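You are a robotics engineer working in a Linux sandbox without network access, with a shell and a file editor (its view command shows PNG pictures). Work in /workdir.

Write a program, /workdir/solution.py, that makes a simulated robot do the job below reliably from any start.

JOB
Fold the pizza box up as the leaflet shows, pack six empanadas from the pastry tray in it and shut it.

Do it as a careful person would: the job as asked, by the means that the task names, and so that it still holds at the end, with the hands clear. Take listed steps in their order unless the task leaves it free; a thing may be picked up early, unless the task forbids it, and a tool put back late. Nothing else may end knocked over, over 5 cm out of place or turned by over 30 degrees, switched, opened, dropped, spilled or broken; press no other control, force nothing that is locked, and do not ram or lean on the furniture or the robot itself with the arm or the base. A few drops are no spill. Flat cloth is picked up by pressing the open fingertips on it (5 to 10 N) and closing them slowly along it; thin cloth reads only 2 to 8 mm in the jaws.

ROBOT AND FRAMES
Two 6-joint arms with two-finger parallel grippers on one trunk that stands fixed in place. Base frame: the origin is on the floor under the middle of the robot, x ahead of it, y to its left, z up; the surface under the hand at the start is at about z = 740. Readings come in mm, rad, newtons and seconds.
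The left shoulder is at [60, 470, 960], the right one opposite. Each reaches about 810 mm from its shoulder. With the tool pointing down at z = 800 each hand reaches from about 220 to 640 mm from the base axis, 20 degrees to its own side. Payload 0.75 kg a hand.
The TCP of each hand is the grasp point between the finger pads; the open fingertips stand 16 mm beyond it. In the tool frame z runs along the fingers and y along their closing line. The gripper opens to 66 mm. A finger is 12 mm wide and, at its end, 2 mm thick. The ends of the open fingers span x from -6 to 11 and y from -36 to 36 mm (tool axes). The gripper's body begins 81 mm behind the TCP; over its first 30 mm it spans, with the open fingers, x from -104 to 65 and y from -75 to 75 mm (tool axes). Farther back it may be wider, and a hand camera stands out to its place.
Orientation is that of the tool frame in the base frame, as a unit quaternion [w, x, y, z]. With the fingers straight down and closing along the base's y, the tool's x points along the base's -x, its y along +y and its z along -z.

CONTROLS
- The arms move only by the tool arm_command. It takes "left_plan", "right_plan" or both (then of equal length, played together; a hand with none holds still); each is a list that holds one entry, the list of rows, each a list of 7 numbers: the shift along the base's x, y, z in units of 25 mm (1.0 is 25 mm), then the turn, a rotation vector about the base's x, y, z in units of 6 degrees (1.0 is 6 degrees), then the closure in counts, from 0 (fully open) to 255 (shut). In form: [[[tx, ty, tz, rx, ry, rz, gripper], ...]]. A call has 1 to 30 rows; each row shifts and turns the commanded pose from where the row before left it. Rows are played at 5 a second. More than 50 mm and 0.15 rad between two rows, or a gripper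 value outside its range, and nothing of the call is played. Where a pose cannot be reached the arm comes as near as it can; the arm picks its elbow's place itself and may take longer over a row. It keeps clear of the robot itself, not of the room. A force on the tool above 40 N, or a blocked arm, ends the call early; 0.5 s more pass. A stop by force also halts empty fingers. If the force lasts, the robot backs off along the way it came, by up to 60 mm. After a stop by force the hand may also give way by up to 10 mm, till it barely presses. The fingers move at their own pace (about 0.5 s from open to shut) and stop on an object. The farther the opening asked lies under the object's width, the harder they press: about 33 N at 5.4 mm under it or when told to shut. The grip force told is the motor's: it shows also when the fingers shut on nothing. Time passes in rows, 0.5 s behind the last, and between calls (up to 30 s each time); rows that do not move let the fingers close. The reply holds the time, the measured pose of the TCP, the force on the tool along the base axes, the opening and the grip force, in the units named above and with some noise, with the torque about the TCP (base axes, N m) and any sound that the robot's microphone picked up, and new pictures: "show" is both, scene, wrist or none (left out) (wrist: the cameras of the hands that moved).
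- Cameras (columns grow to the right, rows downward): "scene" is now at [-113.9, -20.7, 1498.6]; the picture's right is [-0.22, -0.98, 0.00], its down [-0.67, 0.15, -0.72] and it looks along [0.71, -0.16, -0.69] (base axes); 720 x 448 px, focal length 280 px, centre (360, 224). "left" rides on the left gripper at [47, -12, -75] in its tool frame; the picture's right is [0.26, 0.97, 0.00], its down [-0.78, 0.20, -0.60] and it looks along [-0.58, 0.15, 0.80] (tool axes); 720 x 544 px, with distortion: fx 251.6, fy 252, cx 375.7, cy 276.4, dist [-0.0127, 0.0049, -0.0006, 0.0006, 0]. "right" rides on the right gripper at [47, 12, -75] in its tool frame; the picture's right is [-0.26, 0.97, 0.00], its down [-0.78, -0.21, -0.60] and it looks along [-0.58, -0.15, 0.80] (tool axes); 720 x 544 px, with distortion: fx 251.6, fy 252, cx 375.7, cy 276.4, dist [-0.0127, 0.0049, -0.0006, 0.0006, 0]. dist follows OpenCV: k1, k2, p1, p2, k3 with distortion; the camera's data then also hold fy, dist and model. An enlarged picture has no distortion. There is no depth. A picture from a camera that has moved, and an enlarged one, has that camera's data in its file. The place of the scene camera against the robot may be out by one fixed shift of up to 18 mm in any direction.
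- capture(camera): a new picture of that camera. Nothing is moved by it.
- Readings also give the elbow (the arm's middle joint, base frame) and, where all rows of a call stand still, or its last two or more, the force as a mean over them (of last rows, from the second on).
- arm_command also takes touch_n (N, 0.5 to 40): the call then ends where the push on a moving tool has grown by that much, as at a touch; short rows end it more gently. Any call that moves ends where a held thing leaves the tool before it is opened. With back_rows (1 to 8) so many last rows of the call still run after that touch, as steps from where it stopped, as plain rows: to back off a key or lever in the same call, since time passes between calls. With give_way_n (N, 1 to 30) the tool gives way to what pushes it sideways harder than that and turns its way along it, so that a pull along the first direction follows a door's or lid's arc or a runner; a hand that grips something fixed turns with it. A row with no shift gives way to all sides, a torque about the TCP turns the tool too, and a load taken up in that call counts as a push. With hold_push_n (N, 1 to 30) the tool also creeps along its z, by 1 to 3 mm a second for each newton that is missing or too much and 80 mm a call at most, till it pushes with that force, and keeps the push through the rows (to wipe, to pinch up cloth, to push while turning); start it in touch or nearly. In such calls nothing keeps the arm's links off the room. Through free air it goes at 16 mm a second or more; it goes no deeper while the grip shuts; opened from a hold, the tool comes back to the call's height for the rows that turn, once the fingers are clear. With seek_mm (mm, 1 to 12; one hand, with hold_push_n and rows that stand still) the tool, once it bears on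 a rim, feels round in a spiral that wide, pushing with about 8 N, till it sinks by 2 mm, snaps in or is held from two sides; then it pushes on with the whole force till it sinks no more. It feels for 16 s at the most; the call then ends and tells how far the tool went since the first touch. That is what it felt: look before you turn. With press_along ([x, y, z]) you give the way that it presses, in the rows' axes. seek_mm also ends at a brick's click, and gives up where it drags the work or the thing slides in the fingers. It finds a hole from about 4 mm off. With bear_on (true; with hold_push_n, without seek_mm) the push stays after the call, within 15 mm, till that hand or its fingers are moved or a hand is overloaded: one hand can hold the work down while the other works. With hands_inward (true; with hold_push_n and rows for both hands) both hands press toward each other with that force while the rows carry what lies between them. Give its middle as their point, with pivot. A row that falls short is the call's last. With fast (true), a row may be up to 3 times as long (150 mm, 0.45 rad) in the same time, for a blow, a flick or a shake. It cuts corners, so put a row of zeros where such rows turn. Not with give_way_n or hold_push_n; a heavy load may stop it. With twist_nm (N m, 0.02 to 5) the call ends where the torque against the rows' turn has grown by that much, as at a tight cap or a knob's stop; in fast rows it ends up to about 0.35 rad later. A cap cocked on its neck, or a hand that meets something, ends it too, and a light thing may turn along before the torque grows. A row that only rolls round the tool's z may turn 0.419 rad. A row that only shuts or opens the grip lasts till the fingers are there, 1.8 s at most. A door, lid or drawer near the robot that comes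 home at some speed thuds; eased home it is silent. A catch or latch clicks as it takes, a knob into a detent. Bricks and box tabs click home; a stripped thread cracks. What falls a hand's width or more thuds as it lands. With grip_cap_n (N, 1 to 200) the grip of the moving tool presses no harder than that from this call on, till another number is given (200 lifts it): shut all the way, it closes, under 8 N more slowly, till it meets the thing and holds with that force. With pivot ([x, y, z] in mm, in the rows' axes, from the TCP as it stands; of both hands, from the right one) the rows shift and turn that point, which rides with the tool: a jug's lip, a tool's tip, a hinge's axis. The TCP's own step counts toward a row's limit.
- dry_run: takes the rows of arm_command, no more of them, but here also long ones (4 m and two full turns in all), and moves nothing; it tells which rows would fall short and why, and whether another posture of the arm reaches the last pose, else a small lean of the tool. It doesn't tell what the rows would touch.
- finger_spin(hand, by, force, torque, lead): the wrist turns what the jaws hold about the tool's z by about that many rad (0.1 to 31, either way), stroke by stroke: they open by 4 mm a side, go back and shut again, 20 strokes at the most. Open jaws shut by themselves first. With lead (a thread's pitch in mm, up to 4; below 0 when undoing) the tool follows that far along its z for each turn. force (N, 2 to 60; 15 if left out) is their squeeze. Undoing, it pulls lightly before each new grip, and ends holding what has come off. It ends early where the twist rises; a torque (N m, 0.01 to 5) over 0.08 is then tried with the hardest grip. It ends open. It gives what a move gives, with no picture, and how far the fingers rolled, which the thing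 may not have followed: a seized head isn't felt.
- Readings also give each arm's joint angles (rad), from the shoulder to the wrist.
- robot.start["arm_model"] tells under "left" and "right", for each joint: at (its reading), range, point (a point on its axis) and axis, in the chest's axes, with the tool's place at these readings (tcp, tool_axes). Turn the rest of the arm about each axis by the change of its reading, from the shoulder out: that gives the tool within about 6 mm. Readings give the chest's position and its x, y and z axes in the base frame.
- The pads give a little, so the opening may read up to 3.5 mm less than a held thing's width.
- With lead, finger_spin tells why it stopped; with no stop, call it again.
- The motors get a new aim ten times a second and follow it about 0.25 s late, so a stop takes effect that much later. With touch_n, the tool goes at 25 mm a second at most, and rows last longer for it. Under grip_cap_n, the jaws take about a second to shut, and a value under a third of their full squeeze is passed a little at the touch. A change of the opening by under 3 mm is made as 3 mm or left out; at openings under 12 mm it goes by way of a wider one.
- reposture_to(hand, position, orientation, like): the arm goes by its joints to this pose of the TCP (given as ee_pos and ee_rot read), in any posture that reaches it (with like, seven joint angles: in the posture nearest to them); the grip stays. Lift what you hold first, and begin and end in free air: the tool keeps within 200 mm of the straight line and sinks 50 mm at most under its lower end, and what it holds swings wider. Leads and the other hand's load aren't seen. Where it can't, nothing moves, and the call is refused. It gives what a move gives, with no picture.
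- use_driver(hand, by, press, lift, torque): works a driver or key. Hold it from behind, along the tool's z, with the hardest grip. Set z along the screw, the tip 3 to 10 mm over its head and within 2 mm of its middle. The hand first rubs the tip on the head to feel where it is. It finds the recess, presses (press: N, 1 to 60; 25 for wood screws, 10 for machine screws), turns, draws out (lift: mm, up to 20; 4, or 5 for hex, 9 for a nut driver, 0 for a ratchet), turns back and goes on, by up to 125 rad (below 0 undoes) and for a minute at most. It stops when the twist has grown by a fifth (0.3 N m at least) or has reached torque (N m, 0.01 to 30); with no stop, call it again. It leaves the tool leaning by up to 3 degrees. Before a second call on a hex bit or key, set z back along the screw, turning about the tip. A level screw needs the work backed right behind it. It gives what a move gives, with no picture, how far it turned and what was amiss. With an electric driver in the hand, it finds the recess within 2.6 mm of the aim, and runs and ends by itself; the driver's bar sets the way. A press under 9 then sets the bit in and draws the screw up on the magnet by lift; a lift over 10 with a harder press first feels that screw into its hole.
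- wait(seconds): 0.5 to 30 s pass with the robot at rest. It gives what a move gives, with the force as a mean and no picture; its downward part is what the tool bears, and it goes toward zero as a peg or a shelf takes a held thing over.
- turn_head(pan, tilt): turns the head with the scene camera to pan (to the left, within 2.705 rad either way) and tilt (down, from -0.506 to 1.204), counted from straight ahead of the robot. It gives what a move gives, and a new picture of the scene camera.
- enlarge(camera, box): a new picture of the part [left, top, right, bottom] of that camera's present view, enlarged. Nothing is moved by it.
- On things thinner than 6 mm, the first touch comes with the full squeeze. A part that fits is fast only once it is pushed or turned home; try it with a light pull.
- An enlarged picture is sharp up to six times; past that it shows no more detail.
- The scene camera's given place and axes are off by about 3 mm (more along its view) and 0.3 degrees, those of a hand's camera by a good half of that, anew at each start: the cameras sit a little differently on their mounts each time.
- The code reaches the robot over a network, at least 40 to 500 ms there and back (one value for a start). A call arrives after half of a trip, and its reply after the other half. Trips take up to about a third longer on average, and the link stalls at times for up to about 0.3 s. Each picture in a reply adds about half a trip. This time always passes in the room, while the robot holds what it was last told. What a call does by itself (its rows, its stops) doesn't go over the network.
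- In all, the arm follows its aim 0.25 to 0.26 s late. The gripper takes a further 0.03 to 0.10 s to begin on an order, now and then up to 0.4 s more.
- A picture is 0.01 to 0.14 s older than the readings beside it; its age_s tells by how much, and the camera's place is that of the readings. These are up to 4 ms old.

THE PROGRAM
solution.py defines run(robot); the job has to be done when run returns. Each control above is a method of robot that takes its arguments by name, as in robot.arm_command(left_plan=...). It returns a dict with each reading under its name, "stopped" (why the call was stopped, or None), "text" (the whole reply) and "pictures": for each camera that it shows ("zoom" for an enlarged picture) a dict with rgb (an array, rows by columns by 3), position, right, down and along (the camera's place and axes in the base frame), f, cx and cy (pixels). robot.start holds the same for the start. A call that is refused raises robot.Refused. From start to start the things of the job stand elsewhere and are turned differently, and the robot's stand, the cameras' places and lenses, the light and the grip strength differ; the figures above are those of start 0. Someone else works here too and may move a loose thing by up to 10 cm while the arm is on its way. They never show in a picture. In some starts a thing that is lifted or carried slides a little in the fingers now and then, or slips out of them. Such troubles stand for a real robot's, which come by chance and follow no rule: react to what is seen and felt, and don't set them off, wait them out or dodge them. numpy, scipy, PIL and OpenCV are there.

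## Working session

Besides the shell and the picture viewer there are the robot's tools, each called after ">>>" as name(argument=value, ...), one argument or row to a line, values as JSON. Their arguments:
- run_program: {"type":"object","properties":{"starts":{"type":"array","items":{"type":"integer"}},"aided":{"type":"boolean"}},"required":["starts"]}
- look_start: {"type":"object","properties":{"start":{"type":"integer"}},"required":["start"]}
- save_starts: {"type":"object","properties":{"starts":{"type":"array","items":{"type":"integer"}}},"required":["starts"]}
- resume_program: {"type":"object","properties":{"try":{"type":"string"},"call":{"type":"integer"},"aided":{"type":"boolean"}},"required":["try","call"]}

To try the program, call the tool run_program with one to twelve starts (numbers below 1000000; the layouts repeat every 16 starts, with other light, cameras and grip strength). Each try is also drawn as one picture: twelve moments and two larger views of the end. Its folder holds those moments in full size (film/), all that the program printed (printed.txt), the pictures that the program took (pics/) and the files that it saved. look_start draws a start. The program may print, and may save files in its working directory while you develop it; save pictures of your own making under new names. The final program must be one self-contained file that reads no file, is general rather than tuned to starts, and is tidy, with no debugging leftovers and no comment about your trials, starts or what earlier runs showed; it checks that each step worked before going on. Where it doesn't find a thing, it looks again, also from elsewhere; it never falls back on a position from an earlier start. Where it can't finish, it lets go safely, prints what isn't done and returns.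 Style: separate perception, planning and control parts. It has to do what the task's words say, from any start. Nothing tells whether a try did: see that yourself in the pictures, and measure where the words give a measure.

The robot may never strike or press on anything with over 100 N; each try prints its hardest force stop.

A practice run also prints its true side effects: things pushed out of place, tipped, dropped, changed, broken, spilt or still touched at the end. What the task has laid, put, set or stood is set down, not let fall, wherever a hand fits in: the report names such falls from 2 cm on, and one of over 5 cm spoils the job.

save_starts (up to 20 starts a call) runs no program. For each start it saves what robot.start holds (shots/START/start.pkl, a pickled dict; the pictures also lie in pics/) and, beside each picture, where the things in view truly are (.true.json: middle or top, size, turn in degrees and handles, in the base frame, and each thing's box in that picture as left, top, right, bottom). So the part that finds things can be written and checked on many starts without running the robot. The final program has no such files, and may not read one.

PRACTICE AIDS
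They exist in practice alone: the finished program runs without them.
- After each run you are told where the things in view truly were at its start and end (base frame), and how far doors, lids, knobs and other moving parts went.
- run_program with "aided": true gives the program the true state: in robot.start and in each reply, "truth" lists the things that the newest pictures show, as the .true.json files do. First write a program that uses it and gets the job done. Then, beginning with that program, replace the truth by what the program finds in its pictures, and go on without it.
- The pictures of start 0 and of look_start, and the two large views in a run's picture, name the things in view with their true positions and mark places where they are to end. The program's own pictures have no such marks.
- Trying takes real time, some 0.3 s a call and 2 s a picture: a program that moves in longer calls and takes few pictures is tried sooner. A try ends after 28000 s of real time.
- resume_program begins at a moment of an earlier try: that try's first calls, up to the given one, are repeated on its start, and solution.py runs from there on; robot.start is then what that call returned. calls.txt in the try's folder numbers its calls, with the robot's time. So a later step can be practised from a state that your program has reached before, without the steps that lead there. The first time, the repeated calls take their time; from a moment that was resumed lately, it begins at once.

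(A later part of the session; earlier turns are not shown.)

```bash
cd /workdir; cat src/70_job.py
```

```text
# =============================================================================
# Job
# =============================================================================

EARS = ("near front ear", "near back ear", "far back ear", "far front ear")
LOCKED = dict.fromkeys(("far side", "near side", "far front ear", "near front ear",
                        "front wall", "wall top", "inner wall"), 90.0)
RAISED = 13.0       # the least angle of the open lid at which a finger gets under it


def about(angle, reach, step=3.0):
    return angle + np.arange(-reach, reach + 0.1, step)


class Job:
    """The steps of the work. Each looks, acts, and looks again to see whether it is done."""

    def __init__(self, robot):
        self.link = Link(robot)
        self.left, self.right = self.link.arms
        self.camera = SceneCamera(self.link)
        self.box = self.tray = self.room = None

    def steps(self):
        return [("finding the box, the tray and the leaflet", self.survey),
                ("folding the side walls up", self.fold_sides),
                ("turning the ears in", self.fold_ears),
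                ("creasing the front wall's top", self.crease_top),
                ("folding the front wall up and over and locking its tabs", self.fold_front),
                ("folding the flap and raising the back wall", self.fold_lid),
                ("folding the wings in", self.fold_wings),
                ("packing six empanadas", self.pack),
                ("shutting the lid", self.shut)]

    # ---- looking ------------------------------------------------------------

    def look(self, arm=None, *folds):
        """Brings the box model up to date; the hand's camera, if used, also corrects its arm.
        Tells whether the box was where it had been, and the arms did not have to clear the view."""
        if 2 < lid_slope(self.box) < 45 and not any("lid" in angles for angles in folds):
            folds = ({"back wall": about(self.box["back wall"], 3),
                      "lid": about(self.box["lid"], 9, 1.5)}, *folds)
        for attempt in range(3):
            if attempt:
                self.park()
                arm = None
            scene = self.camera.enlarge(np.vstack(self.box.outlines()), 45 + 60 * attempt)
            shot = arm and arm.shoot()
            wrist = arm and arm.model.camera(shot)
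            box, seen = track(self.box, scene, wrist, folds)
            moved = drift(self.box, box)
            if agreement(box, scene) > (0.33 if moved < 5 else 0.45):
                if arm and agreement(box, seen) > 0.5 and norm(seen.position - wrist.position) < 8:
                    arm.learn([(shot, seen)])
                self.box = box
                return moved < 11 and not attempt
        raise Failure("the box cannot be made out")

    def confirm(self, arm, *folds):
        """A last look before a hand goes in; ends the attempt if things are not as they were."""
        if not self.look(arm, *folds):
            raise Blocked("the box is not where it was")

    def calibrate(self, arm):
        """Learns what an arm's readings are out by from its camera's views of the box."""
        shots = []
        for _ in range(2):
            for pose in viewpoints(arm.hand, self.box):
                if arm.model.solve(pose) is not None:
                    arm.travel(pose, hold=2)
                    shot = arm.shoot()
                    self.look()
                    shots.append((shot, self.box))
            for doubt in (6, 3, 1.5):
                views = [(shot, box, align(box, arm.model.camera(shot), doubt)) for shot, box in shots]
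                arm.model.samples = []
                arm.learn([(shot, seen) for shot, box, seen in views if agreement(box, seen) > 0.6])
            if len(arm.model.samples) >= 5:
                return
        raise Failure(f"the {arm.hand} hand's camera does not make out the box")

    def look_at_tray(self):
        for attempt in range(3):
            if attempt:
                self.park()
            tray = find_tray(self.camera.enlarge(TRAY_SIDE, 100 * attempt))
            if tray is not None:
                self.tray = tray
                return
        raise Failure("the tray with the empanadas cannot be made out")

    def survey(self):
        self.park()
        for pan, tilt in ((-0.2, 0.85), (-0.45, 0.95), (0.05, 0.75)):
            view = self.camera.turn(pan, tilt)
            self.box = self.camera.calibrate(slide(Box(420.0, -300.0, 0.0), view, 300, 180)[0])
            if agreement(self.box, self.camera.show(self.box)) > 0.6:
                break
            self.camera.error[:] = 0
        else:
            raise Failure("the flat box cannot be made out")
        self.calibrate(self.right)
        shift = np.r_[-self.right.model.base[:2], 0]
        self.right.model.shift(shift)
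        self.camera.error[:3] += shift
        self.park()
        self.look()
        self.room = find_room(self.camera.enlarge(FAR_SIDE_OF_TABLE, 0), self.box)
        self.look_at_tray()

    # ---- moving about -------------------------------------------------------

    def park(self, *arms):
        for arm in arms or (self.left, self.right):
            if norm(arm.goal.point - PARKED[arm.hand].point) > 40:
                arm.rise(130)
                arm.travel(PARKED[arm.hand])

    def let_go(self):
        for arm in (self.right, self.left):
            with suppress(Failure, self.link.robot.Refused):
                if arm.goal.point[2] < TABLE + 130:
                    arm.attempt(shifted(arm.goal, 3 * UP, min(OPEN, arm.gap + 14)), hold=3)
                    arm.rise(130)

    def insist(self, attempt, tries, trouble):
        """Repeats an attempt till it tells that its aim is reached; backs off where it is blocked."""
        for count in range(tries):
            try:
                if attempt(count):
                    return
            except Blocked:
                self.let_go()
                self.look()
        raise Failure(trouble)

    def misplaced(self, stand, reach, turn):
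        return plan_drag(self.box, stands(self.room, self.tray)[stand], reach, turn)

    def place(self, stand, reach=9, turn=3.0):
        """Drags the box with a fingertip till it stands square at its place for some work."""
        arm = self.right

        def drag(count):
            ease = 1 + max(0, count - 3) / 5
            way = self.misplaced(stand, reach * ease, turn * ease)
            if way is None:
                return True
            box, (spot, goal) = self.box, way
            arm.travel(drag_pose(box, spot, 70 + 4 * lid_slope(box)))
            if self.look():
                arm.move(drag_pose(box, spot, 12))
                arm.push(drag_pose(box, spot, 1), drag_pose(box, spot, 0, 7), step=5, hold=0)
                level = arm.fingertip()[2] - TABLE - CARD
                arm.push(drag_pose(box, spot, level, 10), drag_pose(goal, spot, level, 10),
                         drag_pose(goal, spot, level), drag_pose(goal, spot, 70), step=10)
                self.box = box.changed({name: (box[name] + goal[name]) / 2 for name in PLACE})
                self.look()
            return False

        self.insist(drag, 14, "the box cannot be dragged into place")

    # ---- folding ------------------------------------------------------------

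    def stroke(self, crease, aim, squeeze, lean):
        """Sets the inner fingertip on the card, feeling for its level, and makes one stroke.
        Tells whether that was meant to fold the panel all the way to aim."""
        arm, stroke = self.right, Stroke(self.box, crease, aim, lean)
        arm.travel(stroke.above(stroke.height))
        arm.move(stroke.above(14))
        arm.push(stroke.above(3), stroke.above(-0.5), stroke.above(-0.5, push=9), step=4)
        x, stroke.level = stroke.hinge.local(arm.fingertip(crease.finger))
        stroke.inset = min(stroke.inset + 1, x)
        going = arm.attempt(*stroke.grip(), hold=3, grip_cap_n=squeeze if stroke.angle < 30 else 12)
        x, _ = stroke.hinge.local(arm.fingertip(crease.finger))
        stroke.inset = min(stroke.inset, x + 1)
        poses, end, roll = stroke.fold()
        if going and arm.attempt(*poses):
            self.link.wait(crease.hold if end >= aim - 1 else 1.5)
            with suppress(Blocked):
                arm.push(*stroke.release(end, roll), hold=0)
        arm.move(stroke.hover(), hold=2, grip_cap_n=200)
        return end >= aim - 1

    def fold(self, crease, stand):
        """Strokes a panel up till it rests at its goal."""
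        aim, complete = crease.aim, False
        grips = itertools.cycle(((10, 6), (11, 6), (10, 7), (12, 7), (9, 6)))

        def attempt(_):
            nonlocal aim, complete
            self.right.travel(Stroke(self.box, crease, aim).hover(), hold=2)
            self.look(self.right, {crease.panel: np.arange(-3, 126, 3.0)})
            angle = self.box[crease.panel]
            if angle >= crease.goal:
                return True
            if self.misplaced(stand, 26, 7):
                self.place(stand)
                return False
            if complete and angle > crease.goal - 10:
                aim = min(aim + 6, 168)
            complete = self.stroke(crease, aim, *next(grips))
            return False

        self.place(stand)
        self.insist(attempt, 30, f"the {crease.panel} does not stay folded")

    def fold_sides(self):
        self.fold(FAR_SIDE, "far side")
        self.fold(NEAR_SIDE, "near side")

    def turn_ear(self, ear, count):
        arm, side = self.right, PANELS[ear].parent
        if self.misplaced(stand := "far ears" if "far" in ear else "near side", 24, 13):
            self.place(stand)
        arm.travel(ear_pose(self.box, ear, self.box[ear], HOVER, 26), hold=2)
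        self.confirm(arm, {side: about(self.box[side], 12)}, {ear: about(self.box[ear], 24)})
        box, angle, aim = self.box, self.box[ear], min(152 + 4 * count, 164)
        if angle >= 72:
            return True
        arm.move(ear_pose(box, ear, angle, 60, 26))
        arm.move(ear_pose(box, ear, angle, 22, 26))
        arm.push(ear_pose(box, ear, angle, 22, 0), hold=3, grip_cap_n=15)
        arm.push(*(ear_pose(box, ear, a, 22, 0, 4) for a in np.linspace(angle, aim, 16)), turn=8)
        self.link.wait(5)
        arm.push(*(ear_pose(box, ear, a, 22, 0) for a in np.linspace(aim, 0.6 * aim, 6)),
                 ear_pose(box, ear, 0.6 * aim, 22, 22), turn=8, grip_cap_n=200)
        arm.move(ear_pose(box, ear, 0.6 * aim, HOVER, 22), hold=2)
        self.look(arm, {ear: np.arange(-30, 121, 3.0)}, {side: about(box[side], 12)})
        return self.box[ear] >= 72

    def fold_ears(self):
        for ear in EARS:
            self.insist(partial(self.turn_ear, ear), 4, f"the {ear} does not stay in")

    def start_front(self):
        """The left hand lifts the flat front wall by its bent top till its crease takes a set."""
        left, box = self.left, self.box
        wall, top = box["front wall"], box["wall top"] + box["inner wall"]
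        for reach, clear in ((80, 8), (50, 5), (31, 4)):
            left.move(strip_pose(box, wall, top, 0, reach=reach, clear=clear))
        way = ((0, 58, 18), (10, 62, 16), (22, 62, 18), (36, 64, 20), (48, 66, 22), (60, 68, 24))
        for angle, fold, reach in way:
            left.move(strip_pose(box, max(wall, angle), fold, 0, 2, reach), step=5, grip_cap_n=15)
        self.link.wait(6)
        left.move(*(strip_pose(box, angle, fold, 0, 0, reach, 3) for angle, fold, reach in way[:0:-1]),
                  step=10, grip_cap_n=200)

    def raise_front(self):
        """The right hand holds the base down while the left rolls the front wall up and over."""
        left, right = self.left, self.right
        right.travel(right_hinge(self.box).pose(150, 80, 10, 0))
        left.travel(left_hinge(self.box).pose(-110, 130, -25, OPEN, outer=True))
        left.move(strip_pose(self.box, 0, 50, 0, reach=80, clear=8), hold=2)
        self.confirm(left)
        box = self.box
        holder = right_hinge(box)
        right.move(holder.pose(150, 16, 10, 0))
        right.push(holder.pose(150, 3, 10, 0), holder.pose(150, 3, 10, 0, (0, -16)), step=5)
        if box["front wall"] < 20:
            self.start_front()
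        left.move(wall_pose(box, 33, clear=11))
        for angle in (33, 45, 60, 76, 92):
            left.move(wall_pose(box, angle, 3), step=6)
        self.link.wait(8)
        bend = min(box["wall top"] + box["inner wall"], 104)
        for fold, reach in ((52, 7), (60, 17), (72, 27), (82, 34)):
            left.move(strip_pose(box, 91, max(fold, bend - 5), 0, 3, reach), step=6)
        for way in ((91, max(90, bend), 0, 4, 37), (91, 92, 15, 9, 37)):
            left.push(strip_pose(box, *way), step=8, hold=2)
        right.push(holder.pose(150, 3, 10, 0), holder.pose(150, 90, 10, 0), hold=0)

    def push_inner_wall(self):
        """The right hand takes over from the left, and squeezes the inner wall to the front wall.
        Tells whether the two came together."""
        left, right = self.left, self.right
        hinge = right_hinge(self.box)
        right.move(hinge.pose(41, 85, 0, 56))
        right.move(hinge.pose(41, 56, 0, 56))
        right.push(*(hinge.pose(x, z, 0, gap, (0, -push)) for x, z, gap, push in (
            (41, 42, 56, 4), (40, 36, 54, 10), (38, 30, 50, 12), (35, 24, 45, 10), (33, 22, 36, 7))),
            step=6)
        left.move(shifted(left.goal, [0, 0, 60]), shifted(left.goal, [0, 120, 110]))
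        hinge = front_hinge(self.box, 80)
        for x, z, gap, push in ((33, 22, 36, 7), (30, 15, 32, 9), (26, 11, 28, 11), (23, 9, 25, 11)):
            right.push(hinge.pose(x, z, 0, gap, (0, -push), gap - 3), step=6, turn=3, hold=2)
        right.push(hinge.pose(22, 9, 0, 23, (0, -10), 0), hold=4)
        self.seat_tabs(hinge)

    def seat_tabs(self, hinge):
        """Rocks the hand that pinches front wall and inner wall till they come together. It then
        bears down and eases the pinch, so that the tabs creep back till they drop into their slots.
        """
        arm = self.right
        for roll in (-8, -16, -8, 0) * 3:
            gap = arm.gap
            if gap < 13:
                break
            arm.push(hinge.pose(gap * cos(roll) - 1.5, 8 - gap * sin(roll), roll, gap, (0, -6), 0),
                     hold=4)
        x, z = hinge.local(arm.fingertip(hinge.finger))
        for squeeze in (200, 24, 18, 14, 10, 7, 4):
            arm.push(hinge.pose(x, z, 0, 8, (0, -14), 0), hold=2, grip_cap_n=squeeze)
        arm.push(shifted(arm.goal, 0, 30), hold=2, grip_cap_n=200)
        arm.rise(HOVER + TIP)

    def lock_tabs(self, along):
        """Pinches the inner wall upright over its slots and presses it down till both tabs click."""
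        arm = self.right
        self.box = self.box.changed(LOCKED)
        arm.travel(front_hinge(self.box, along).pose(20, HOVER, 0, 30), hold=2)
        self.look(arm)
        hinge = front_hinge(self.box, along)
        for height in (HOVER, 26, 14):
            arm.move(hinge.pose(20, height, 0, 30))
        arm.push(hinge.pose(8, 14, 0, 8, asked=0), hold=6)
        self.seat_tabs(hinge)
        self.look(arm)
        hinge = front_hinge(self.box, along)
        arm.move(hinge.pose(4, 70, 0, 0), hold=2)
        arm.move(hinge.pose(4, 60, 0, 0))
        for push in (6, 13, 20):
            if self.link.clicks < 2:
                arm.push(hinge.pose(4, 53, 0, 0, (0, -push)), hold=4)
        arm.push(hinge.pose(4, 53, 0, 0), hinge.pose(4, 90, 0, 0))

    def crease_top(self):
        self.look_at_tray()
        self.fold(WALL_TOP, "wall top")
        self.place("front wall")
        self.park(self.right)
        self.calibrate(self.left)

    def front_is_up(self):
        self.box = self.box.changed(LOCKED)
        self.look(None, {"front wall": np.arange(0, 91, 6.0), "wall top": np.arange(44, 121, 8.0),
                         "inner wall": (0,)}, {"far side": (80, 83, 86)}, {"near side": (80, 83, 86)})
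        return self.box["front wall"] > 78

    def fold_front(self):
        def attempt(count):
            if count:
                self.park()
            if not (count and self.front_is_up()):
                self.link.clicks = 0
                self.place("front wall")
                self.raise_front()
                if self.front_is_up():
                    self.push_inner_wall()
                return False
            self.lock_tabs((-60, 0, 60)[count % 3])
            return self.link.clicks >= 2

        self.insist(attempt, 9, "the front wall's tabs do not click home")
        self.look()

    def hold_box(self):
        """The left hand presses the box down where it is to be packed, unless it does already."""
        left = self.left
        if left.goal.wrench.any():
            return
        self.place("packing")
        self.right.travel(flap_pose(self.box, 26, 90))
        left.travel(holding_pose(self.box, 70), hold=2)
        self.confirm(left)
        left.move(holding_pose(self.box, 12))
        left.push(holding_pose(self.box, 0), holding_pose(self.box, 0, 16), step=4)

    def lift_lid(self, top):
        """Takes the lid by its flap and lifts it so far that the back wall's crease takes a set."""
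        arm = self.right
        arm.travel(flap_pose(self.box, 26, 90), hold=2)
        self.confirm(arm, {"flap": about(self.box["flap"], 12)})
        box, slope = self.box, lid_slope(self.box)
        arm.move(flap_pose(box, 26, 32))
        arm.move(flap_pose(box, 26))
        arm.push(flap_pose(box, 0), hold=5, grip_cap_n=10)
        if arm.gap < 1:
            raise Blocked("the flap is not in the grip")
        arm.push(*(flap_pose(box, 0, 0, a - slope) for a in np.linspace(slope, top, 14)), step=12)
        self.link.wait(8)
        arm.push(*(flap_pose(box, 0, 0, a - slope) for a in np.linspace(top, 20, 8)))
        arm.push(flap_pose(box, 26, 0, 19 - slope), hold=2, grip_cap_n=200)
        arm.move(flap_pose(box, 26, 70, 19 - slope))
        self.box = box.changed({"back wall": 10.0, "lid": 10.0})
        self.look(None, {"back wall": np.arange(0, 25, 4.0), "lid": np.arange(-3, 28, 1.5)})

    def fork_wing(self, wing):
        """Gets a finger under a wing of the raised lid and gives the wing its first bend."""
        arm = self.right
        arm.travel(fork_pose(self.box, wing, -25, 125))
        arm.move(fork_pose(self.box, wing, -25, 70), hold=2)
        self.confirm(arm)
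        box = self.box
        for back in (36, 0):
            arm.move(fork_pose(box, wing, -25, back))
        arm.push(*(fork_pose(box, wing, angle) for angle in range(-15, 56, 5)), grip_cap_n=20)
        self.link.wait(8)
        arm.push(*(fork_pose(box, wing, angle) for angle in range(45, -16, -10)), grip_cap_n=200)
        arm.move(fork_pose(box, wing, -15, 125), hold=2)
        self.look(arm, {wing: np.arange(-6, 60, 3.0)}, {"flap": about(box["flap"], 15)})

    def raise_back(self):
        """Raises back wall and lid till they stand clear of the table, with the wings started."""
        def attempt(count):
            flat = [wing for wing in ("far wing", "near wing") if self.box[wing] < 11]
            if lid_slope(self.box) >= RAISED and not flat:
                return True
            self.hold_box()
            if lid_slope(self.box) < RAISED:
                self.lift_lid(min(62 + 5 * count, 85))
            else:
                self.fork_wing(flat[0])
            return False

        self.insist(attempt, 12, "back wall and wings do not stay raised")
        self.park(self.left)

    def fold_lid(self):
        self.look_at_tray()
        self.fold(LID_FLAP, "packing")
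        self.raise_back()

    def fold_wings(self):
        self.fold(FAR_WING, "lid")
        self.fold(NEAR_WING, "lid")
        self.look_at_tray()
        self.place("packing")
        self.raise_back()

    # ---- packing ------------------------------------------------------------

    def carry(self, arm, empanada, target, haul):
        """Takes an empanada to a place, after a closer look at it. Tells whether it got there."""
        _, pick, place = plan_carry(arm, empanada, target, haul, self.room)
        arm.travel(shifted(pick, 70 * UP), hold=2)
        found = [e._replace(floor=empanada.floor)
                 for e in find_empanadas(arm.view(), empanada.centre, 120)
                 if norm(e.centre - empanada.centre) < 35]
        plan = found and plan_carry(arm, found[0], target, haul, self.room)
        if not plan:
            return False
        _, pick, place = plan
        arm.travel(shifted(pick, 70 * UP))
        for lift in (38, 8, 0):
            arm.move(shifted(pick, lift * UP))
        if not (self.grip(arm, pick)
                and arm.attempt(*carry_path(self.box, pick, place, haul), step=32, turn=8)):
            arm.push(shifted(arm.goal, 0, 56), hold=2, grip_cap_n=200)
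            arm.rise(95)
            return False
        arm.note_bias()
        for lift in (min(25, haul.lift), 8):
            arm.move(shifted(place, lift * UP, 0))
        arm.push(shifted(place, 0.5 * UP, 0))
        arm.push(shifted(place, 0.5 * UP, 56), hold=2, grip_cap_n=200)
        arm.move(shifted(place, 85 * UP, 56))
        return True

    def grip(self, arm, pick):
        """Shuts the fingers too gently to dent pastry. Tells whether they hold an empanada."""
        arm.push(shifted(pick, 0, 0), hold=8, grip_cap_n=4)
        lift = 0
        for _ in range(6):
            gap = arm.gap
            arm.push(shifted(pick, lift * UP, 0))
            if abs(arm.gap - gap) < 0.5:
                if arm.gap < 51 or lift > 3:
                    break
                lift += 2
        return 25 < arm.gap < 54

    def pack_one(self, _):
        left, right = self.left, self.right
        self.park(left)
        right.travel(WAITING)
        self.look()
        box, view = self.box, self.camera.enlarge(np.vstack([TRAY_SIDE, self.box.outlines()[0]]), 0)
        free = [slot for slot in SLOTS
                if warm_share(view, box.at(*slot, 22), box.axes, (25, 10)) < 0.4]
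        if not free:
            return True
        tray = find_tray(view)
        self.tray = self.tray if tray is None else tray
        loose = self.find_loose(view)
        target = Empanada(box.at(*free[0], 0)[:2], box["yaw"], TABLE + CARD)
        self.carry(*plan_packing(left, right, loose, target, self.tray, self.room))
        return False

    def find_loose(self, view):
        """The empanadas outside the box, nearest the right arm first."""
        middle = self.tray.mean(axis=0)
        for attempt in range(2):
            if attempt:
                self.left.travel(Pose(np.r_[np.maximum(middle, [300, 0]), TABLE + 190],
                                      rz(-90) @ DOWN, OPEN), hold=2)
                view = self.left.view()
                self.park(self.left)
            found = [e for e in find_empanadas(view, middle, 350)
                     if (abs(self.box.local(np.r_[e.centre, TABLE])[:2]) > [SIDE_X, WALL_Y]).any()]
            on_tray = [e for e in found if cv2.pointPolygonTest(self.tray, tuple(e.centre), True) > -25]
            beside = [e._replace(floor=TABLE) for e in found if e.centre[1] < self.tray[:, 1].max()]
            if on_tray or beside:
                return sorted(on_tray or beside, key=lambda e: norm(e.centre - shoulder("right")[:2]))
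        raise Failure("no more empanadas can be found")

    def pack(self):
        self.insist(self.pack_one, 26, "not all six empanadas are in the box")

    # ---- shutting -----------------------------------------------------------

    def bring_lid_over(self):
        """The right hand's tip gets behind the lid and swings it over till it is ajar."""
        arm, box = self.right, self.box
        wall, lid = box["back wall"], box["lid"]
        if wall + lid < 45:
            end = on_lid(wall, lid, LID)
            arm.travel(behind_pose(box, end + [-60, 108]))
            arm.move(behind_pose(box, end + [-42, 8]))
            arm.move(behind_pose(box, [end[0] + 15, max(end[1] - 47, 12)]))
            corners = [(wall - 10, lid), (30, 8), (60, 12), (90, 12), (90, 40), (90, AJAR)]
        else:
            arm.travel(shifted(lid_pose(box, wall, lid, 188, clear=40), 50 * UP))
            arm.move(lid_pose(box, wall, lid, 188, clear=40), lid_pose(box, wall, lid, 188, clear=8))
            corners = [(wall, lid), (90, min(lid, AJAR)), (90, AJAR)]
        angles = np.vstack([np.linspace(a, b, 5)[1:] for a, b in zip(corners, corners[1:])])
        arm.push(*(lid_pose(box, *pair, 188) for pair in angles), step=15)
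        arm.move(*(lid_pose(box, 90, AJAR, reach) for reach in (160, 130, 110)), step=10)
        self.box = box.changed({"back wall": 90.0, "lid": float(AJAR)})

    def tuck_and_press(self):
        """The left hand guides the flap inside the front wall while the right presses the lid home."""
        left, right = self.left, self.right
        left.travel(tuck_pose(self.box, self.box["flap"], -20, 45), hold=2)
        self.confirm(left, {"lid": about(AJAR, 8, 1)}, {"flap": about(self.box["flap"], 21)})
        box, flap = self.box, self.box["flap"]
        for clear in (25, 8, 2):
            left.move(tuck_pose(box, flap, clear=clear))
        for angle in (70, 80, 90, 100, 106):
            if angle > flap:
                left.push(tuck_pose(box, angle, push=min(5, (angle - 50) / 6)), step=4)
        for lid, push in ((72, 3), (76, 5), (80, 6), (83, 6)):
            right.push(lid_pose(box, 90, lid, 110, push), step=4)
        left.move(shifted(left.goal, box.axes @ [0, 12, 4]), shifted(left.goal, box.axes @ [0, 70, 70]))
        right.push(lid_pose(box, 90, 90, 110, 5), lid_pose(box, 90, 90, 110, 9), step=5, hold=3)
        right.push(lid_pose(box, 90, 90, 110), lid_pose(box, 90, 80, 110), lid_pose(box, 90, 40, 110))

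    def look_at_lid(self):
        self.park()
        self.link.wait(5)
        self.box = self.box.changed({"back wall": 90.0, "lid": 90.0})
        self.look(None, {"back wall": np.arange(14, 95, 4.0), "lid": np.arange(-4, 97, 2.0)})
        return self.box["back wall"] > 83 and self.box["back wall"] + self.box["lid"] > 175

    def shut(self):
        def attempt(_):
            with suppress(Blocked):
                self.bring_lid_over()
                self.tuck_and_press()
            self.let_go()
            return self.look_at_lid()

        self.insist(attempt, 4, "the lid does not stay shut")


def run(robot):
    job = Job(robot)
    steps = job.steps()
    for index, (_, step) in enumerate(steps):
        try:
            step()
        except (Failure, robot.Refused) as trouble:
            job.let_go()
            print(f"Stopped, as {trouble}. Not done:", "; ".join(name for name, _ in steps[index:]))
            return
    print("The box is folded, holds six empanadas and is shut.")
```

```bash
cd /workdir; cat src/60_plan.py
```

```text
# =============================================================================
# Planning
# =============================================================================

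HOVER = 75.0
PARKED = {"left": Pose(np.array([270.0, 560, 990]), rz(-90) @ DOWN, OPEN),
          "right": Pose(np.array([280.0, -720, 1000]), DOWN, OPEN)}
WAITING = Pose(np.array([360.0, -330, 1010]), DOWN, OPEN)

# Hand poses for learning what an arm's readings are out by: place in the box frame, and turns.
VIEWPOINTS = {
    "right": [((-60, -120, 240), 5, 5, 0), ((-30, -100, 115), 10, -10, 100),
              ((-80, -120, 110), 30, 20, 35), ((-30, 95, 120), 0, 30, 10),
              ((40, 60, 120), -30, -20, -35), ((20, -20, 130), 25, -20, -80),
              ((60, -190, 125), 15, 0, -85)],
    "left": [((-40, 250, 145), -20, 10, -40), ((-80, 170, 125), -25, 0, -50),
             ((-5, 295, 235), -55, -15, -100), ((10, 155, 140), -40, -15, -120),
             ((0, 230, 150), -50, 20, -125), ((-10, 225, 220), -15, -25, -200),
             ((-30, 265, 130), -15, -20, -180)]}


def viewpoints(hand, box):
    origin = np.array([np.clip(box["x"], 370, 440), box["y"], TABLE])
    return [Pose(origin + place, rx(a) @ ry(b) @ rz(c) @ DOWN, OPEN)
            for place, a, b, c in VIEWPOINTS[hand]]


def stands(room, tray):
    """Where the box should stand for each part of the work: in reach, clear of leaflet and tray."""
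    edge = float(tray[:, 1].min())
    return {"far side": (min(420, room - 202), min(-340, edge - 245)),
            "near side": (min(445, room - 134), min(-340, edge - 245)),
            "far ears": (min(410, room - 235), min(-370, edge - 245)),
            "wall top": (392, min(-305, edge - 245)),
            "front wall": (403, min(-262, edge - 188)),
            "lid": (min(425, room - 138), -335),
            "packing": (405, min(-215, edge - 138))}


def drift(before, after):
    """How far the front or the lid of the box lies from where it lay."""
    return max(norm(after.at(0, y, 0) - before.at(0, y, 0)) for y in (110, -290))


def plan_drag(box, stand, reach, turn):
    """The spot of the card for a fingertip to drag next, and the box as it should then stand;
    None if it stands within reach of its place and is turned by less than turn."""
    away = norm(box.origin[:2] - stand)
    if abs(box["yaw"]) > turn and away < 60 + 10 * abs(box["yaw"]) and lid_slope(box) < 4:
        side = -1 if box.at(-98, -345, 0)[0] > 315 else 1
        turned = box.changed({"yaw": box["yaw"] - np.clip(1.6 * box["yaw"], -16, 16)})
        x, y, _ = turned.origin + box.at(0, 60, 0) - turned.at(0, 60, 0)
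        return (98 * side, -345), turned.changed({"x": x, "y": y})
    if away > reach:
        x, y = box.origin[:2] + (stand - box.origin[:2]) * (1.05 + 3 / away)
        return (0, -75), box.changed({"x": x, "y": y})
    return None


def drag_pose(box, spot, height, push=0):
    return tip_pose(box.at(*spot, CARD + height), ry(6) @ rz(90) @ DOWN, 0, -push * UP)


class Hinge:
    """Hand poses in the upright plane across a crease: x runs inward from it, and z up."""

    def __init__(self, box, x, y, heading, finger, tilt=0):
        self.origin, self.axes = box.at(x, y, 0), box.axes @ rz(heading)
        self.tilted, self.finger = box.axes @ ry(tilt) @ rz(heading), finger

    def pose(self, x, z, roll, gap, force=(0, 0), asked=None, outer=False):
        """Has the inner (or outer) fingertip at x, z, with the hand leaning inward by roll."""
        axes = self.tilted @ ry(roll) @ rz(-90 * self.finger) @ DOWN
        return tip_pose(self.origin + self.axes @ [x, 0, z], axes, gap,
                        self.axes @ [force[0], 0, force[1]],
                        -self.finger if outer else self.finger, asked)

    def local(self, point):
        return ((point - self.origin) @ self.axes)[[0, 2]]


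# A crease that is folded by strokes: where the hand works on it, the panel's length, which finger
# is the inner one, the angle to rest at, the angle to fold to, and for how long it is held there.
Crease = namedtuple("Crease", "panel x y heading length finger goal aim hold inset")
FAR_SIDE = Crease("far side", SIDE_X, 60, 180, SIDE, 1, 82, 145, 15, 42)
NEAR_SIDE = Crease("near side", -SIDE_X, 45, 0, SIDE, -1, 82, 145, 15, 42)
WALL_TOP = Crease("wall top", 0, TOP_Y, -90, TOP + INNER, -1, 43, 90, 4, 42)
FAR_WING = Crease("far wing", WING_X, -330, 180, WING, -1, 90, 158, 12, 46)
NEAR_WING = Crease("near wing", -WING_X, -330, 0, WING, 1, 90, 158, 12, 46)
LID_FLAP = Crease("flap", 0, FLAP_Y, 90, FLAP, 1, 52, 104, 8, 46)


class Stroke:
    """One finger holds the card down inside a crease and the other bears on the panel's edge;
    the hand then rolls about the first fingertip, which lifts the edge, and the jaws fold it over.
    """

    PUSH, ROLL = 21.0, 45

    def __init__(self, box, crease, aim, lean=0):
        """lean is the force with which the hand also pushes a low panel's edge inward."""
        self.hinge = Hinge(box, crease.x, crease.y, crease.heading, crease.finger)
        self.length, self.aim, self.level = crease.length, aim, CARD + 1.5
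        self.angle = float(np.clip(box[crease.panel], 0, 88))
        self.roll, self.lean = -2.8 if self.angle < 20 else -1.0, lean if self.angle < 30 else 0
        self.inset = min(crease.inset, 62 - self.span(0, self.angle, self.roll))
        slack = 4 if self.angle < 30 else 6
        self.gap = min(OPEN, self.span(self.inset, self.angle, self.roll) + slack)
        turn, shift = box.frame(PANELS[crease.panel].parent)
        self.height = HOVER + (turn @ [crease.x, crease.y, 0] + shift)[2] - TABLE

    def span(self, inset, angle, roll):
        """The opening at which the outer finger meets the panel's edge."""
        return (inset * cos(roll) + self.length * cos(angle - roll)
                + CARD / 2 * (sin(angle - roll) - sin(roll)))

    def lifted(self, roll):
        """The panel's angle after the hand has rolled this far with the edge stuck to the pad."""
        rise = self.length * sin(self.angle - self.roll) + self.inset * (sin(roll) - sin(self.roll))
        return roll + np.degrees(np.arcsin(min(rise / self.length, 0.985)))

    def above(self, height, roll=None, gap=None, push=0):
        return self.hinge.pose(self.inset, self.level + height, self.roll if roll is None else roll,
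                               self.gap if gap is None else gap, (0, -push))

    def hover(self):
        return self.above(self.height, 0, OPEN)

    def folding(self, angle, roll, squeeze):
        """Holds the panel at an angle, asking for an opening that is too small by squeeze."""
        if angle - roll <= 90:
            gap = self.span(self.inset, angle, roll)
            force = np.interp(roll, [28, 40], [self.lean, 0]), -self.PUSH
            return self.hinge.pose(self.inset, self.level, roll, gap, force, max(0, gap - squeeze))
        lever = self.inset * sin(roll) / sin(angle - roll)
        gap = self.inset * cos(roll) + lever * cos(angle - roll) + 0.5
        push = self.PUSH * np.interp(angle, [135, 160], [1, 0.6])
        inner = self.hinge.pose(self.inset, self.level, roll, gap, (0, -push), max(0, gap - squeeze))
        outer = self.hinge.pose(0, 0, roll, gap, (0, 250 / lever * cos(angle)), outer=True)
        return inner._replace(wrench=inner.wrench + outer.wrench)

    def grip(self):
        """The poses that press the card down, bring the outer pad to the edge and lean on it."""
        pressed = self.above(0, push=self.PUSH)
        gripped = self.folding(self.angle, self.roll, 9 if self.angle < 50 else 2)
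        return pressed, gripped._replace(wrench=pressed.wrench), gripped

    def fold(self):
        """The poses of the fold, and the angle and roll at its end."""
        last = self.ROLL
        while last > 20 and self.lifted(last) > self.aim:
            last -= 1
        count = 24 if self.angle < 30 else 12
        rolls = np.linspace(self.roll, last, count + 1)[1:]
        angles = np.array([self.lifted(roll) for roll in rolls])
        if angles[-1] - last > 52:
            angles += (min(self.aim, last + 90) - angles[-1]) * np.linspace(0, 1, count) ** 3
        reserve = (3 + min(self.inset, 20) * cos(rolls)) * np.interp(angles - rolls, [40, 65], [1, 0])
        poses = [self.folding(*values) for values in zip(angles, rolls, 3 + reserve)]
        end = angles[-1]
        if last + 89 <= end < self.aim and self.inset > 28:
            poses += [self.folding(angle, last, 3) for angle in np.linspace(end, self.aim, 4)[1:]]
            end = self.aim
        return poses, end, last

    def release(self, end, last):
        roll = last - (20 if end < 100 else 35)
        angle = max(end - 25, 0) if end < 50 else 0.55 * end
        gap = min(OPEN, self.span(self.inset, angle, roll) + 10)
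        self.lean = 0
        unfolding = [self.folding(last + 90, last, 2)] if end > last + 93 else []
        return [*unfolding, self.folding(angle, roll, 0),
                self.above(0, roll, gap, 0.6 * self.PUSH), self.above(0, roll, gap),
                self.above(8, roll, gap), self.above(8, min(roll, 10), min(OPEN, gap + 8))]


def ear_pose(box, ear, angle, height, gap, push=0):
    """The fingers astride an ear that is turned in by this angle."""
    side, end = 1 if "far" in ear else -1, 1 if "front" in ear else -1
    axes = box.axes @ ry(side * (90 - box[PANELS[ear].parent])) @ rz(side * end * angle)
    tip = box.at(side * SIDE_X, end * EAR_Y, CARD / 2) + axes @ [0, 34 * end, height]
    return tip_pose(tip, axes @ rz(-90 * side * end) @ DOWN, gap, -push * UP)


def front_hinge(box, along, finger=-1, tilt=0):
    return Hinge(box, along, WALL_Y, -90, finger, tilt)


def left_hinge(box):
    return front_hinge(box, -68, 1, -14)


def right_hinge(box):
    return front_hinge(box, 80, -1, 12)


def strip_pose(box, wall, top, inner, push=0, reach=31, clear=0):
    """The left hand's outer finger against the outside of wall top and inner wall. While the
    front wall is low, the inner finger keeps these from folding over in its stead."""
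    total = wall + top + inner
    root = np.array([0, CARD / 2]) + WALL * swing(wall) + TOP * swing(wall + top)
    if total > 54:
        spot = root + (reach - TOP) * swing(total) + (CARD / 2 + clear) * swing(total - 90)
    else:
        edge = root + INNER * swing(total) + CARD / 2 * swing(total - 90)
        spot = edge - (TOP + INNER - reach) * swing(54) + clear * swing(-36)
    gap = np.interp(total, [83, 104, 125, 145, 165, 180], [20, 28, 33, 48, 48, 8])
    return left_hinge(box).pose(*spot, np.interp(total, [60, 140, 180], [-36, -40, -45]),
                                OPEN if clear else gap, push * swing(total + 70), outer=True)


def wall_pose(box, wall, push=0, clear=0):
    """The left hand's outer finger against the outside of the front wall, below its top."""
    slant = max(wall, 54)
    spot = (np.array([0, CARD / 2]) + WALL * swing(wall) - 12 * swing(slant)
            + (CARD / 2 + clear) * swing(slant - 90))
    return left_hinge(box).pose(*spot, -36, OPEN, push * swing(wall + 90), outer=True)


def holding_pose(box, height, push=0):
    """The shut left hand on top of the front wall, to hold the box down."""
    return tip_pose(box.at(-30, WALL_Y - 7.5, WALL + 6 + height),
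                    box.axes @ rx(-33) @ rz(-90) @ DOWN, 0, -push * UP)


def lid_slope(box):
    return box["back wall"] + box["lid"]


def flap_pose(box, gap, back=0, rise=0):
    """The right hand astride the flap, with lid and back wall raised further by the angle rise."""
    turn, shift = box.changed({"back wall": box["back wall"] + rise}).frame("flap")
    return tip_pose(turn @ [0, FLAP_Y - 17 - back, CARD / 2] + shift, turn @ rx(90) @ DOWN, gap)


def fork_pose(box, wing, angle, back=0):
    """The right hand as a fork on the raised lid: one fingertip on the lid beside a wing's crease,
    and the other finger under the wing's end, which it holds at this angle."""
    side, slope, lever, depth = np.sign(PANELS[wing].hinge[0]), 38, 25, 19
    across = 3 + lever * cos(angle)
    below = 6 + (depth * sin(slope) + CARD + 4 - lever * sin(angle)) / cos(slope)
    y = -358.5 + (below - 6) * sin(slope) + depth * cos(slope)
    turn, shift = box.frame("lid")
    twist = np.degrees(np.arctan2(below, across))
    axes = turn @ rx(90 - slope) @ rz(-90 - side * twist) @ DOWN
    return tip_pose(turn @ [side * (WING_X - 3), y, CARD + 4] + shift - back * axes[:, 2], axes,
                    np.hypot(across, below), finger=-side)


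def on_lid(wall, lid, reach):
    """The point (Y, z) of the lid that lies this far from its crease."""
    return np.array([-WALL_Y, CARD / 2]) + WALL * swing(wall) + reach * swing(wall + lid)


def behind_pose(box, spot, lean=45, push=0):
    """The shut right hand, coming from behind the box, with its tip at a point (Y, z)."""
    return tip_pose(box.at(0, *spot), box.axes @ rx(lean) @ rz(90) @ DOWN, 0, -push * UP)


def lid_pose(box, wall, lid, reach, push=0, clear=0):
    """The right hand's tip on the outside of the lid."""
    spot = on_lid(wall, lid, reach) + (2 + clear) * swing(wall + lid - 90)
    return behind_pose(box, spot, np.interp(wall + lid, [60, 150], [45, 30]), push)


AJAR = 68


def tuck_pose(box, flap, depth=28, clear=0, push=0):
    """The shut left hand's slanted side against the flap's edge, with the lid ajar."""
    y, z = on_lid(90, AJAR, LID) + FLAP * swing(90 + AJAR + flap)
    tip = box.at(-40, y + 3.5 + clear - depth * np.tan(np.radians(10)), z - depth)
    return tip_pose(tip, box.axes @ rx(-30) @ DOWN, 0, box.axes @ [0, -push, 0])


SLOTS = [(x, y) for y in (-60, -2, 56) for x in (52, -52)]
BODY = np.array(list(itertools.product((-104, 65), (-75, 75), (-81, -111))), float)
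TIPS = np.array(list(itertools.product((-6, 11), (-31, 31), (TIP,))), float)
OVER_TRAY, OVER_OTHERS, OVER_WALL = 14.0, 44.0, 62.0

# A way of carrying: how far the hand may tilt, how high its body has to stay where it sets down,
# and how high it lifts. A tilted grip holds less well, so it only serves to shift things on the tray.
Haul = namedtuple("Haul", "tilt clearance lift")
INTO_BOX, ON_TRAY = Haul(0, 60, OVER_OTHERS), Haul(18, 42, OVER_OTHERS)


def grip_pose(empanada, spin, lean, tilt):
    """The fingers astride an empanada, their tips just clear of what it lies on."""
    axes = rz(empanada.yaw + spin) @ ry(lean) @ rx(tilt) @ DOWN
    height = empanada.floor + 3.5 - 0.06 * abs(tilt) - (TIPS @ axes[2]).min()
    point = np.array([*empanada.centre, height])
    return Pose(point - np.array([*axes[:2, 2], 0]) * (height - empanada.floor - 12) / -axes[2, 2],
                axes, OPEN - abs(tilt) / 2)


def allowed(arm, pose, height, room):
    """The joints for a pose if the arm has it to spare and the hand's body is clear, else None."""
    body = pose.point + BODY @ pose.axes.T
    if body[:, 2].min() < TABLE + height or (body[:, 0] > room + 0.45 * (body[:, 2] - TABLE)).any():
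        return None
    joints = arm.model.solve(pose)
    if joints is None or joints[2] < 0.68 or joints[4] < 0.2 or abs(joints[[3, 5]]).max() > 2.8:
        return None
    point, axes, _, _ = forward(arm.hand, joints)
    away, aside = np.degrees(np.arcsin([-axes[0, 2], abs(axes[1, 2])]))
    plate = np.interp(away, [-30, 0, 8, 24], [300, 255, 231, 215]) + aside * (0.4 if away > 0 else 0)
    return joints if point[0] + 8 * axes[0, 2] > plate else None


def plan_carry(arm, source, target, haul, room):
    """The easiest pair of grip poses, with its cost, for taking an empanada to a place; or None."""
    best = None
    for lean, tilt in itertools.product(range(-36, 37, 4), range(-haul.tilt, haul.tilt + 1, 6)):
        effort = abs(lean) + 5 * abs(tilt)
        if best and effort > best[0]:
            continue
        ends = [[(pose, joints) for pose in (grip_pose(thing, spin, lean, tilt) for spin in (0, 180))
                 if (joints := allowed(arm, pose, height, room)) is not None]
                for thing, height in ((source, ON_TRAY.clearance), (target, haul.clearance))]
        for (pick, a), (place, b) in itertools.product(*ends):
            cost = effort + 5 * abs(a - b).sum() + 3 * (abs(a[5]) + abs(b[5]))
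            turn = np.degrees(max(norm(rotvec(pick.axes @ place.axes.T)), abs(a[5] - b[5])))
            if turn < 150 and (best is None or cost < best[0]):
                best = cost, pick, place
    return best


def carry_path(box, pick, place, haul):
    """From pick to over place, low down except where the way crosses one of the box's walls."""
    spin, way = rotvec(place.axes @ pick.axes.T), place.point - pick.point
    poses = [shifted(pick, haul.lift * UP, 0)]
    for t in np.linspace(0, 1, int(norm(way) / 25) + 2)[1:]:
        x, y, _ = box.local(pick.point + t * way)
        outside = max(abs(x) - SIDE_X, abs(y) - WALL_Y)
        lift = np.interp(abs(outside), [65, 90], [OVER_WALL, haul.lift]) if haul is INTO_BOX \
            else haul.lift
        poses.append(Pose(pick.point + t * way + lift * UP, rotation(t * spin) @ pick.axes, 0))
    return poses


def crowded(spot, size, others):
    """Whether an oblong of this size round a spot overlaps any of the other empanadas."""
    return any(cv2.rotatedRectangleIntersection((tuple(spot.centre), size, spot.yaw),
                                                (tuple(e.centre), (95, 47), e.yaw))[0]
               for e in others)


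def shifting(source, target, others):
    """How to shift an empanada on the tray: just clear of it where no other lies in the way."""
    way = [Empanada(source.centre + t * (target.centre - source.centre),
                    source.yaw + t * wrap(target.yaw - source.yaw, 180)) for t in np.linspace(0, 1, 12)]
    blocked = source.floor < target.floor or any(crowded(spot, (108, 66), others) for spot in way)
    return ON_TRAY if blocked else ON_TRAY._replace(lift=OVER_TRAY)


def free_spots(tray, others):
    """Places on the tray with room for an empanada and the fingers."""
    spots = []
    for side in (tray[1] - tray[0], tray[2] - tray[1]):
        yaw = float(np.degrees(np.arctan2(side[1], side[0])))
        axes = rz(yaw)[:2, :2]
        low, high = (tray @ axes).min(axis=0) + [60, 48], (tray @ axes).max(axis=0) - [60, 48]
        for spot in itertools.product(*np.linspace(low, high, 7).T):
            spots.append(Empanada(axes @ spot, yaw))
    return [spot for spot in spots if not crowded(spot, (108, 88), others)]


def plan_packing(left, right, loose, target, tray, room):
    """The next carry (arm, empanada, place, haul): into the box if the right hand has an empanada
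    in reach, else to a place on the tray where it has."""
    for empanada in loose:
        if plan_carry(right, empanada, target, INTO_BOX, room):
            return right, empanada, target, INTO_BOX
    spots = sorted(((plan[0], spot) for spot in free_spots(tray, loose)
                    if (plan := plan_carry(right, spot, target, INTO_BOX, room))), key=itemgetter(0))
    for empanada in loose:
        ways = [(onward + plan[0], arm, spot) for onward, spot in spots[:20] for arm in (left, right)
                if (plan := plan_carry(arm, empanada, spot, ON_TRAY, room))]
        if ways:
            _, arm, spot = min(ways, key=itemgetter(0))
            others = [other for other in loose if other is not empanada]
            return arm, empanada, spot, shifting(empanada, spot, others)
    raise Failure("no empanada is in reach")
```

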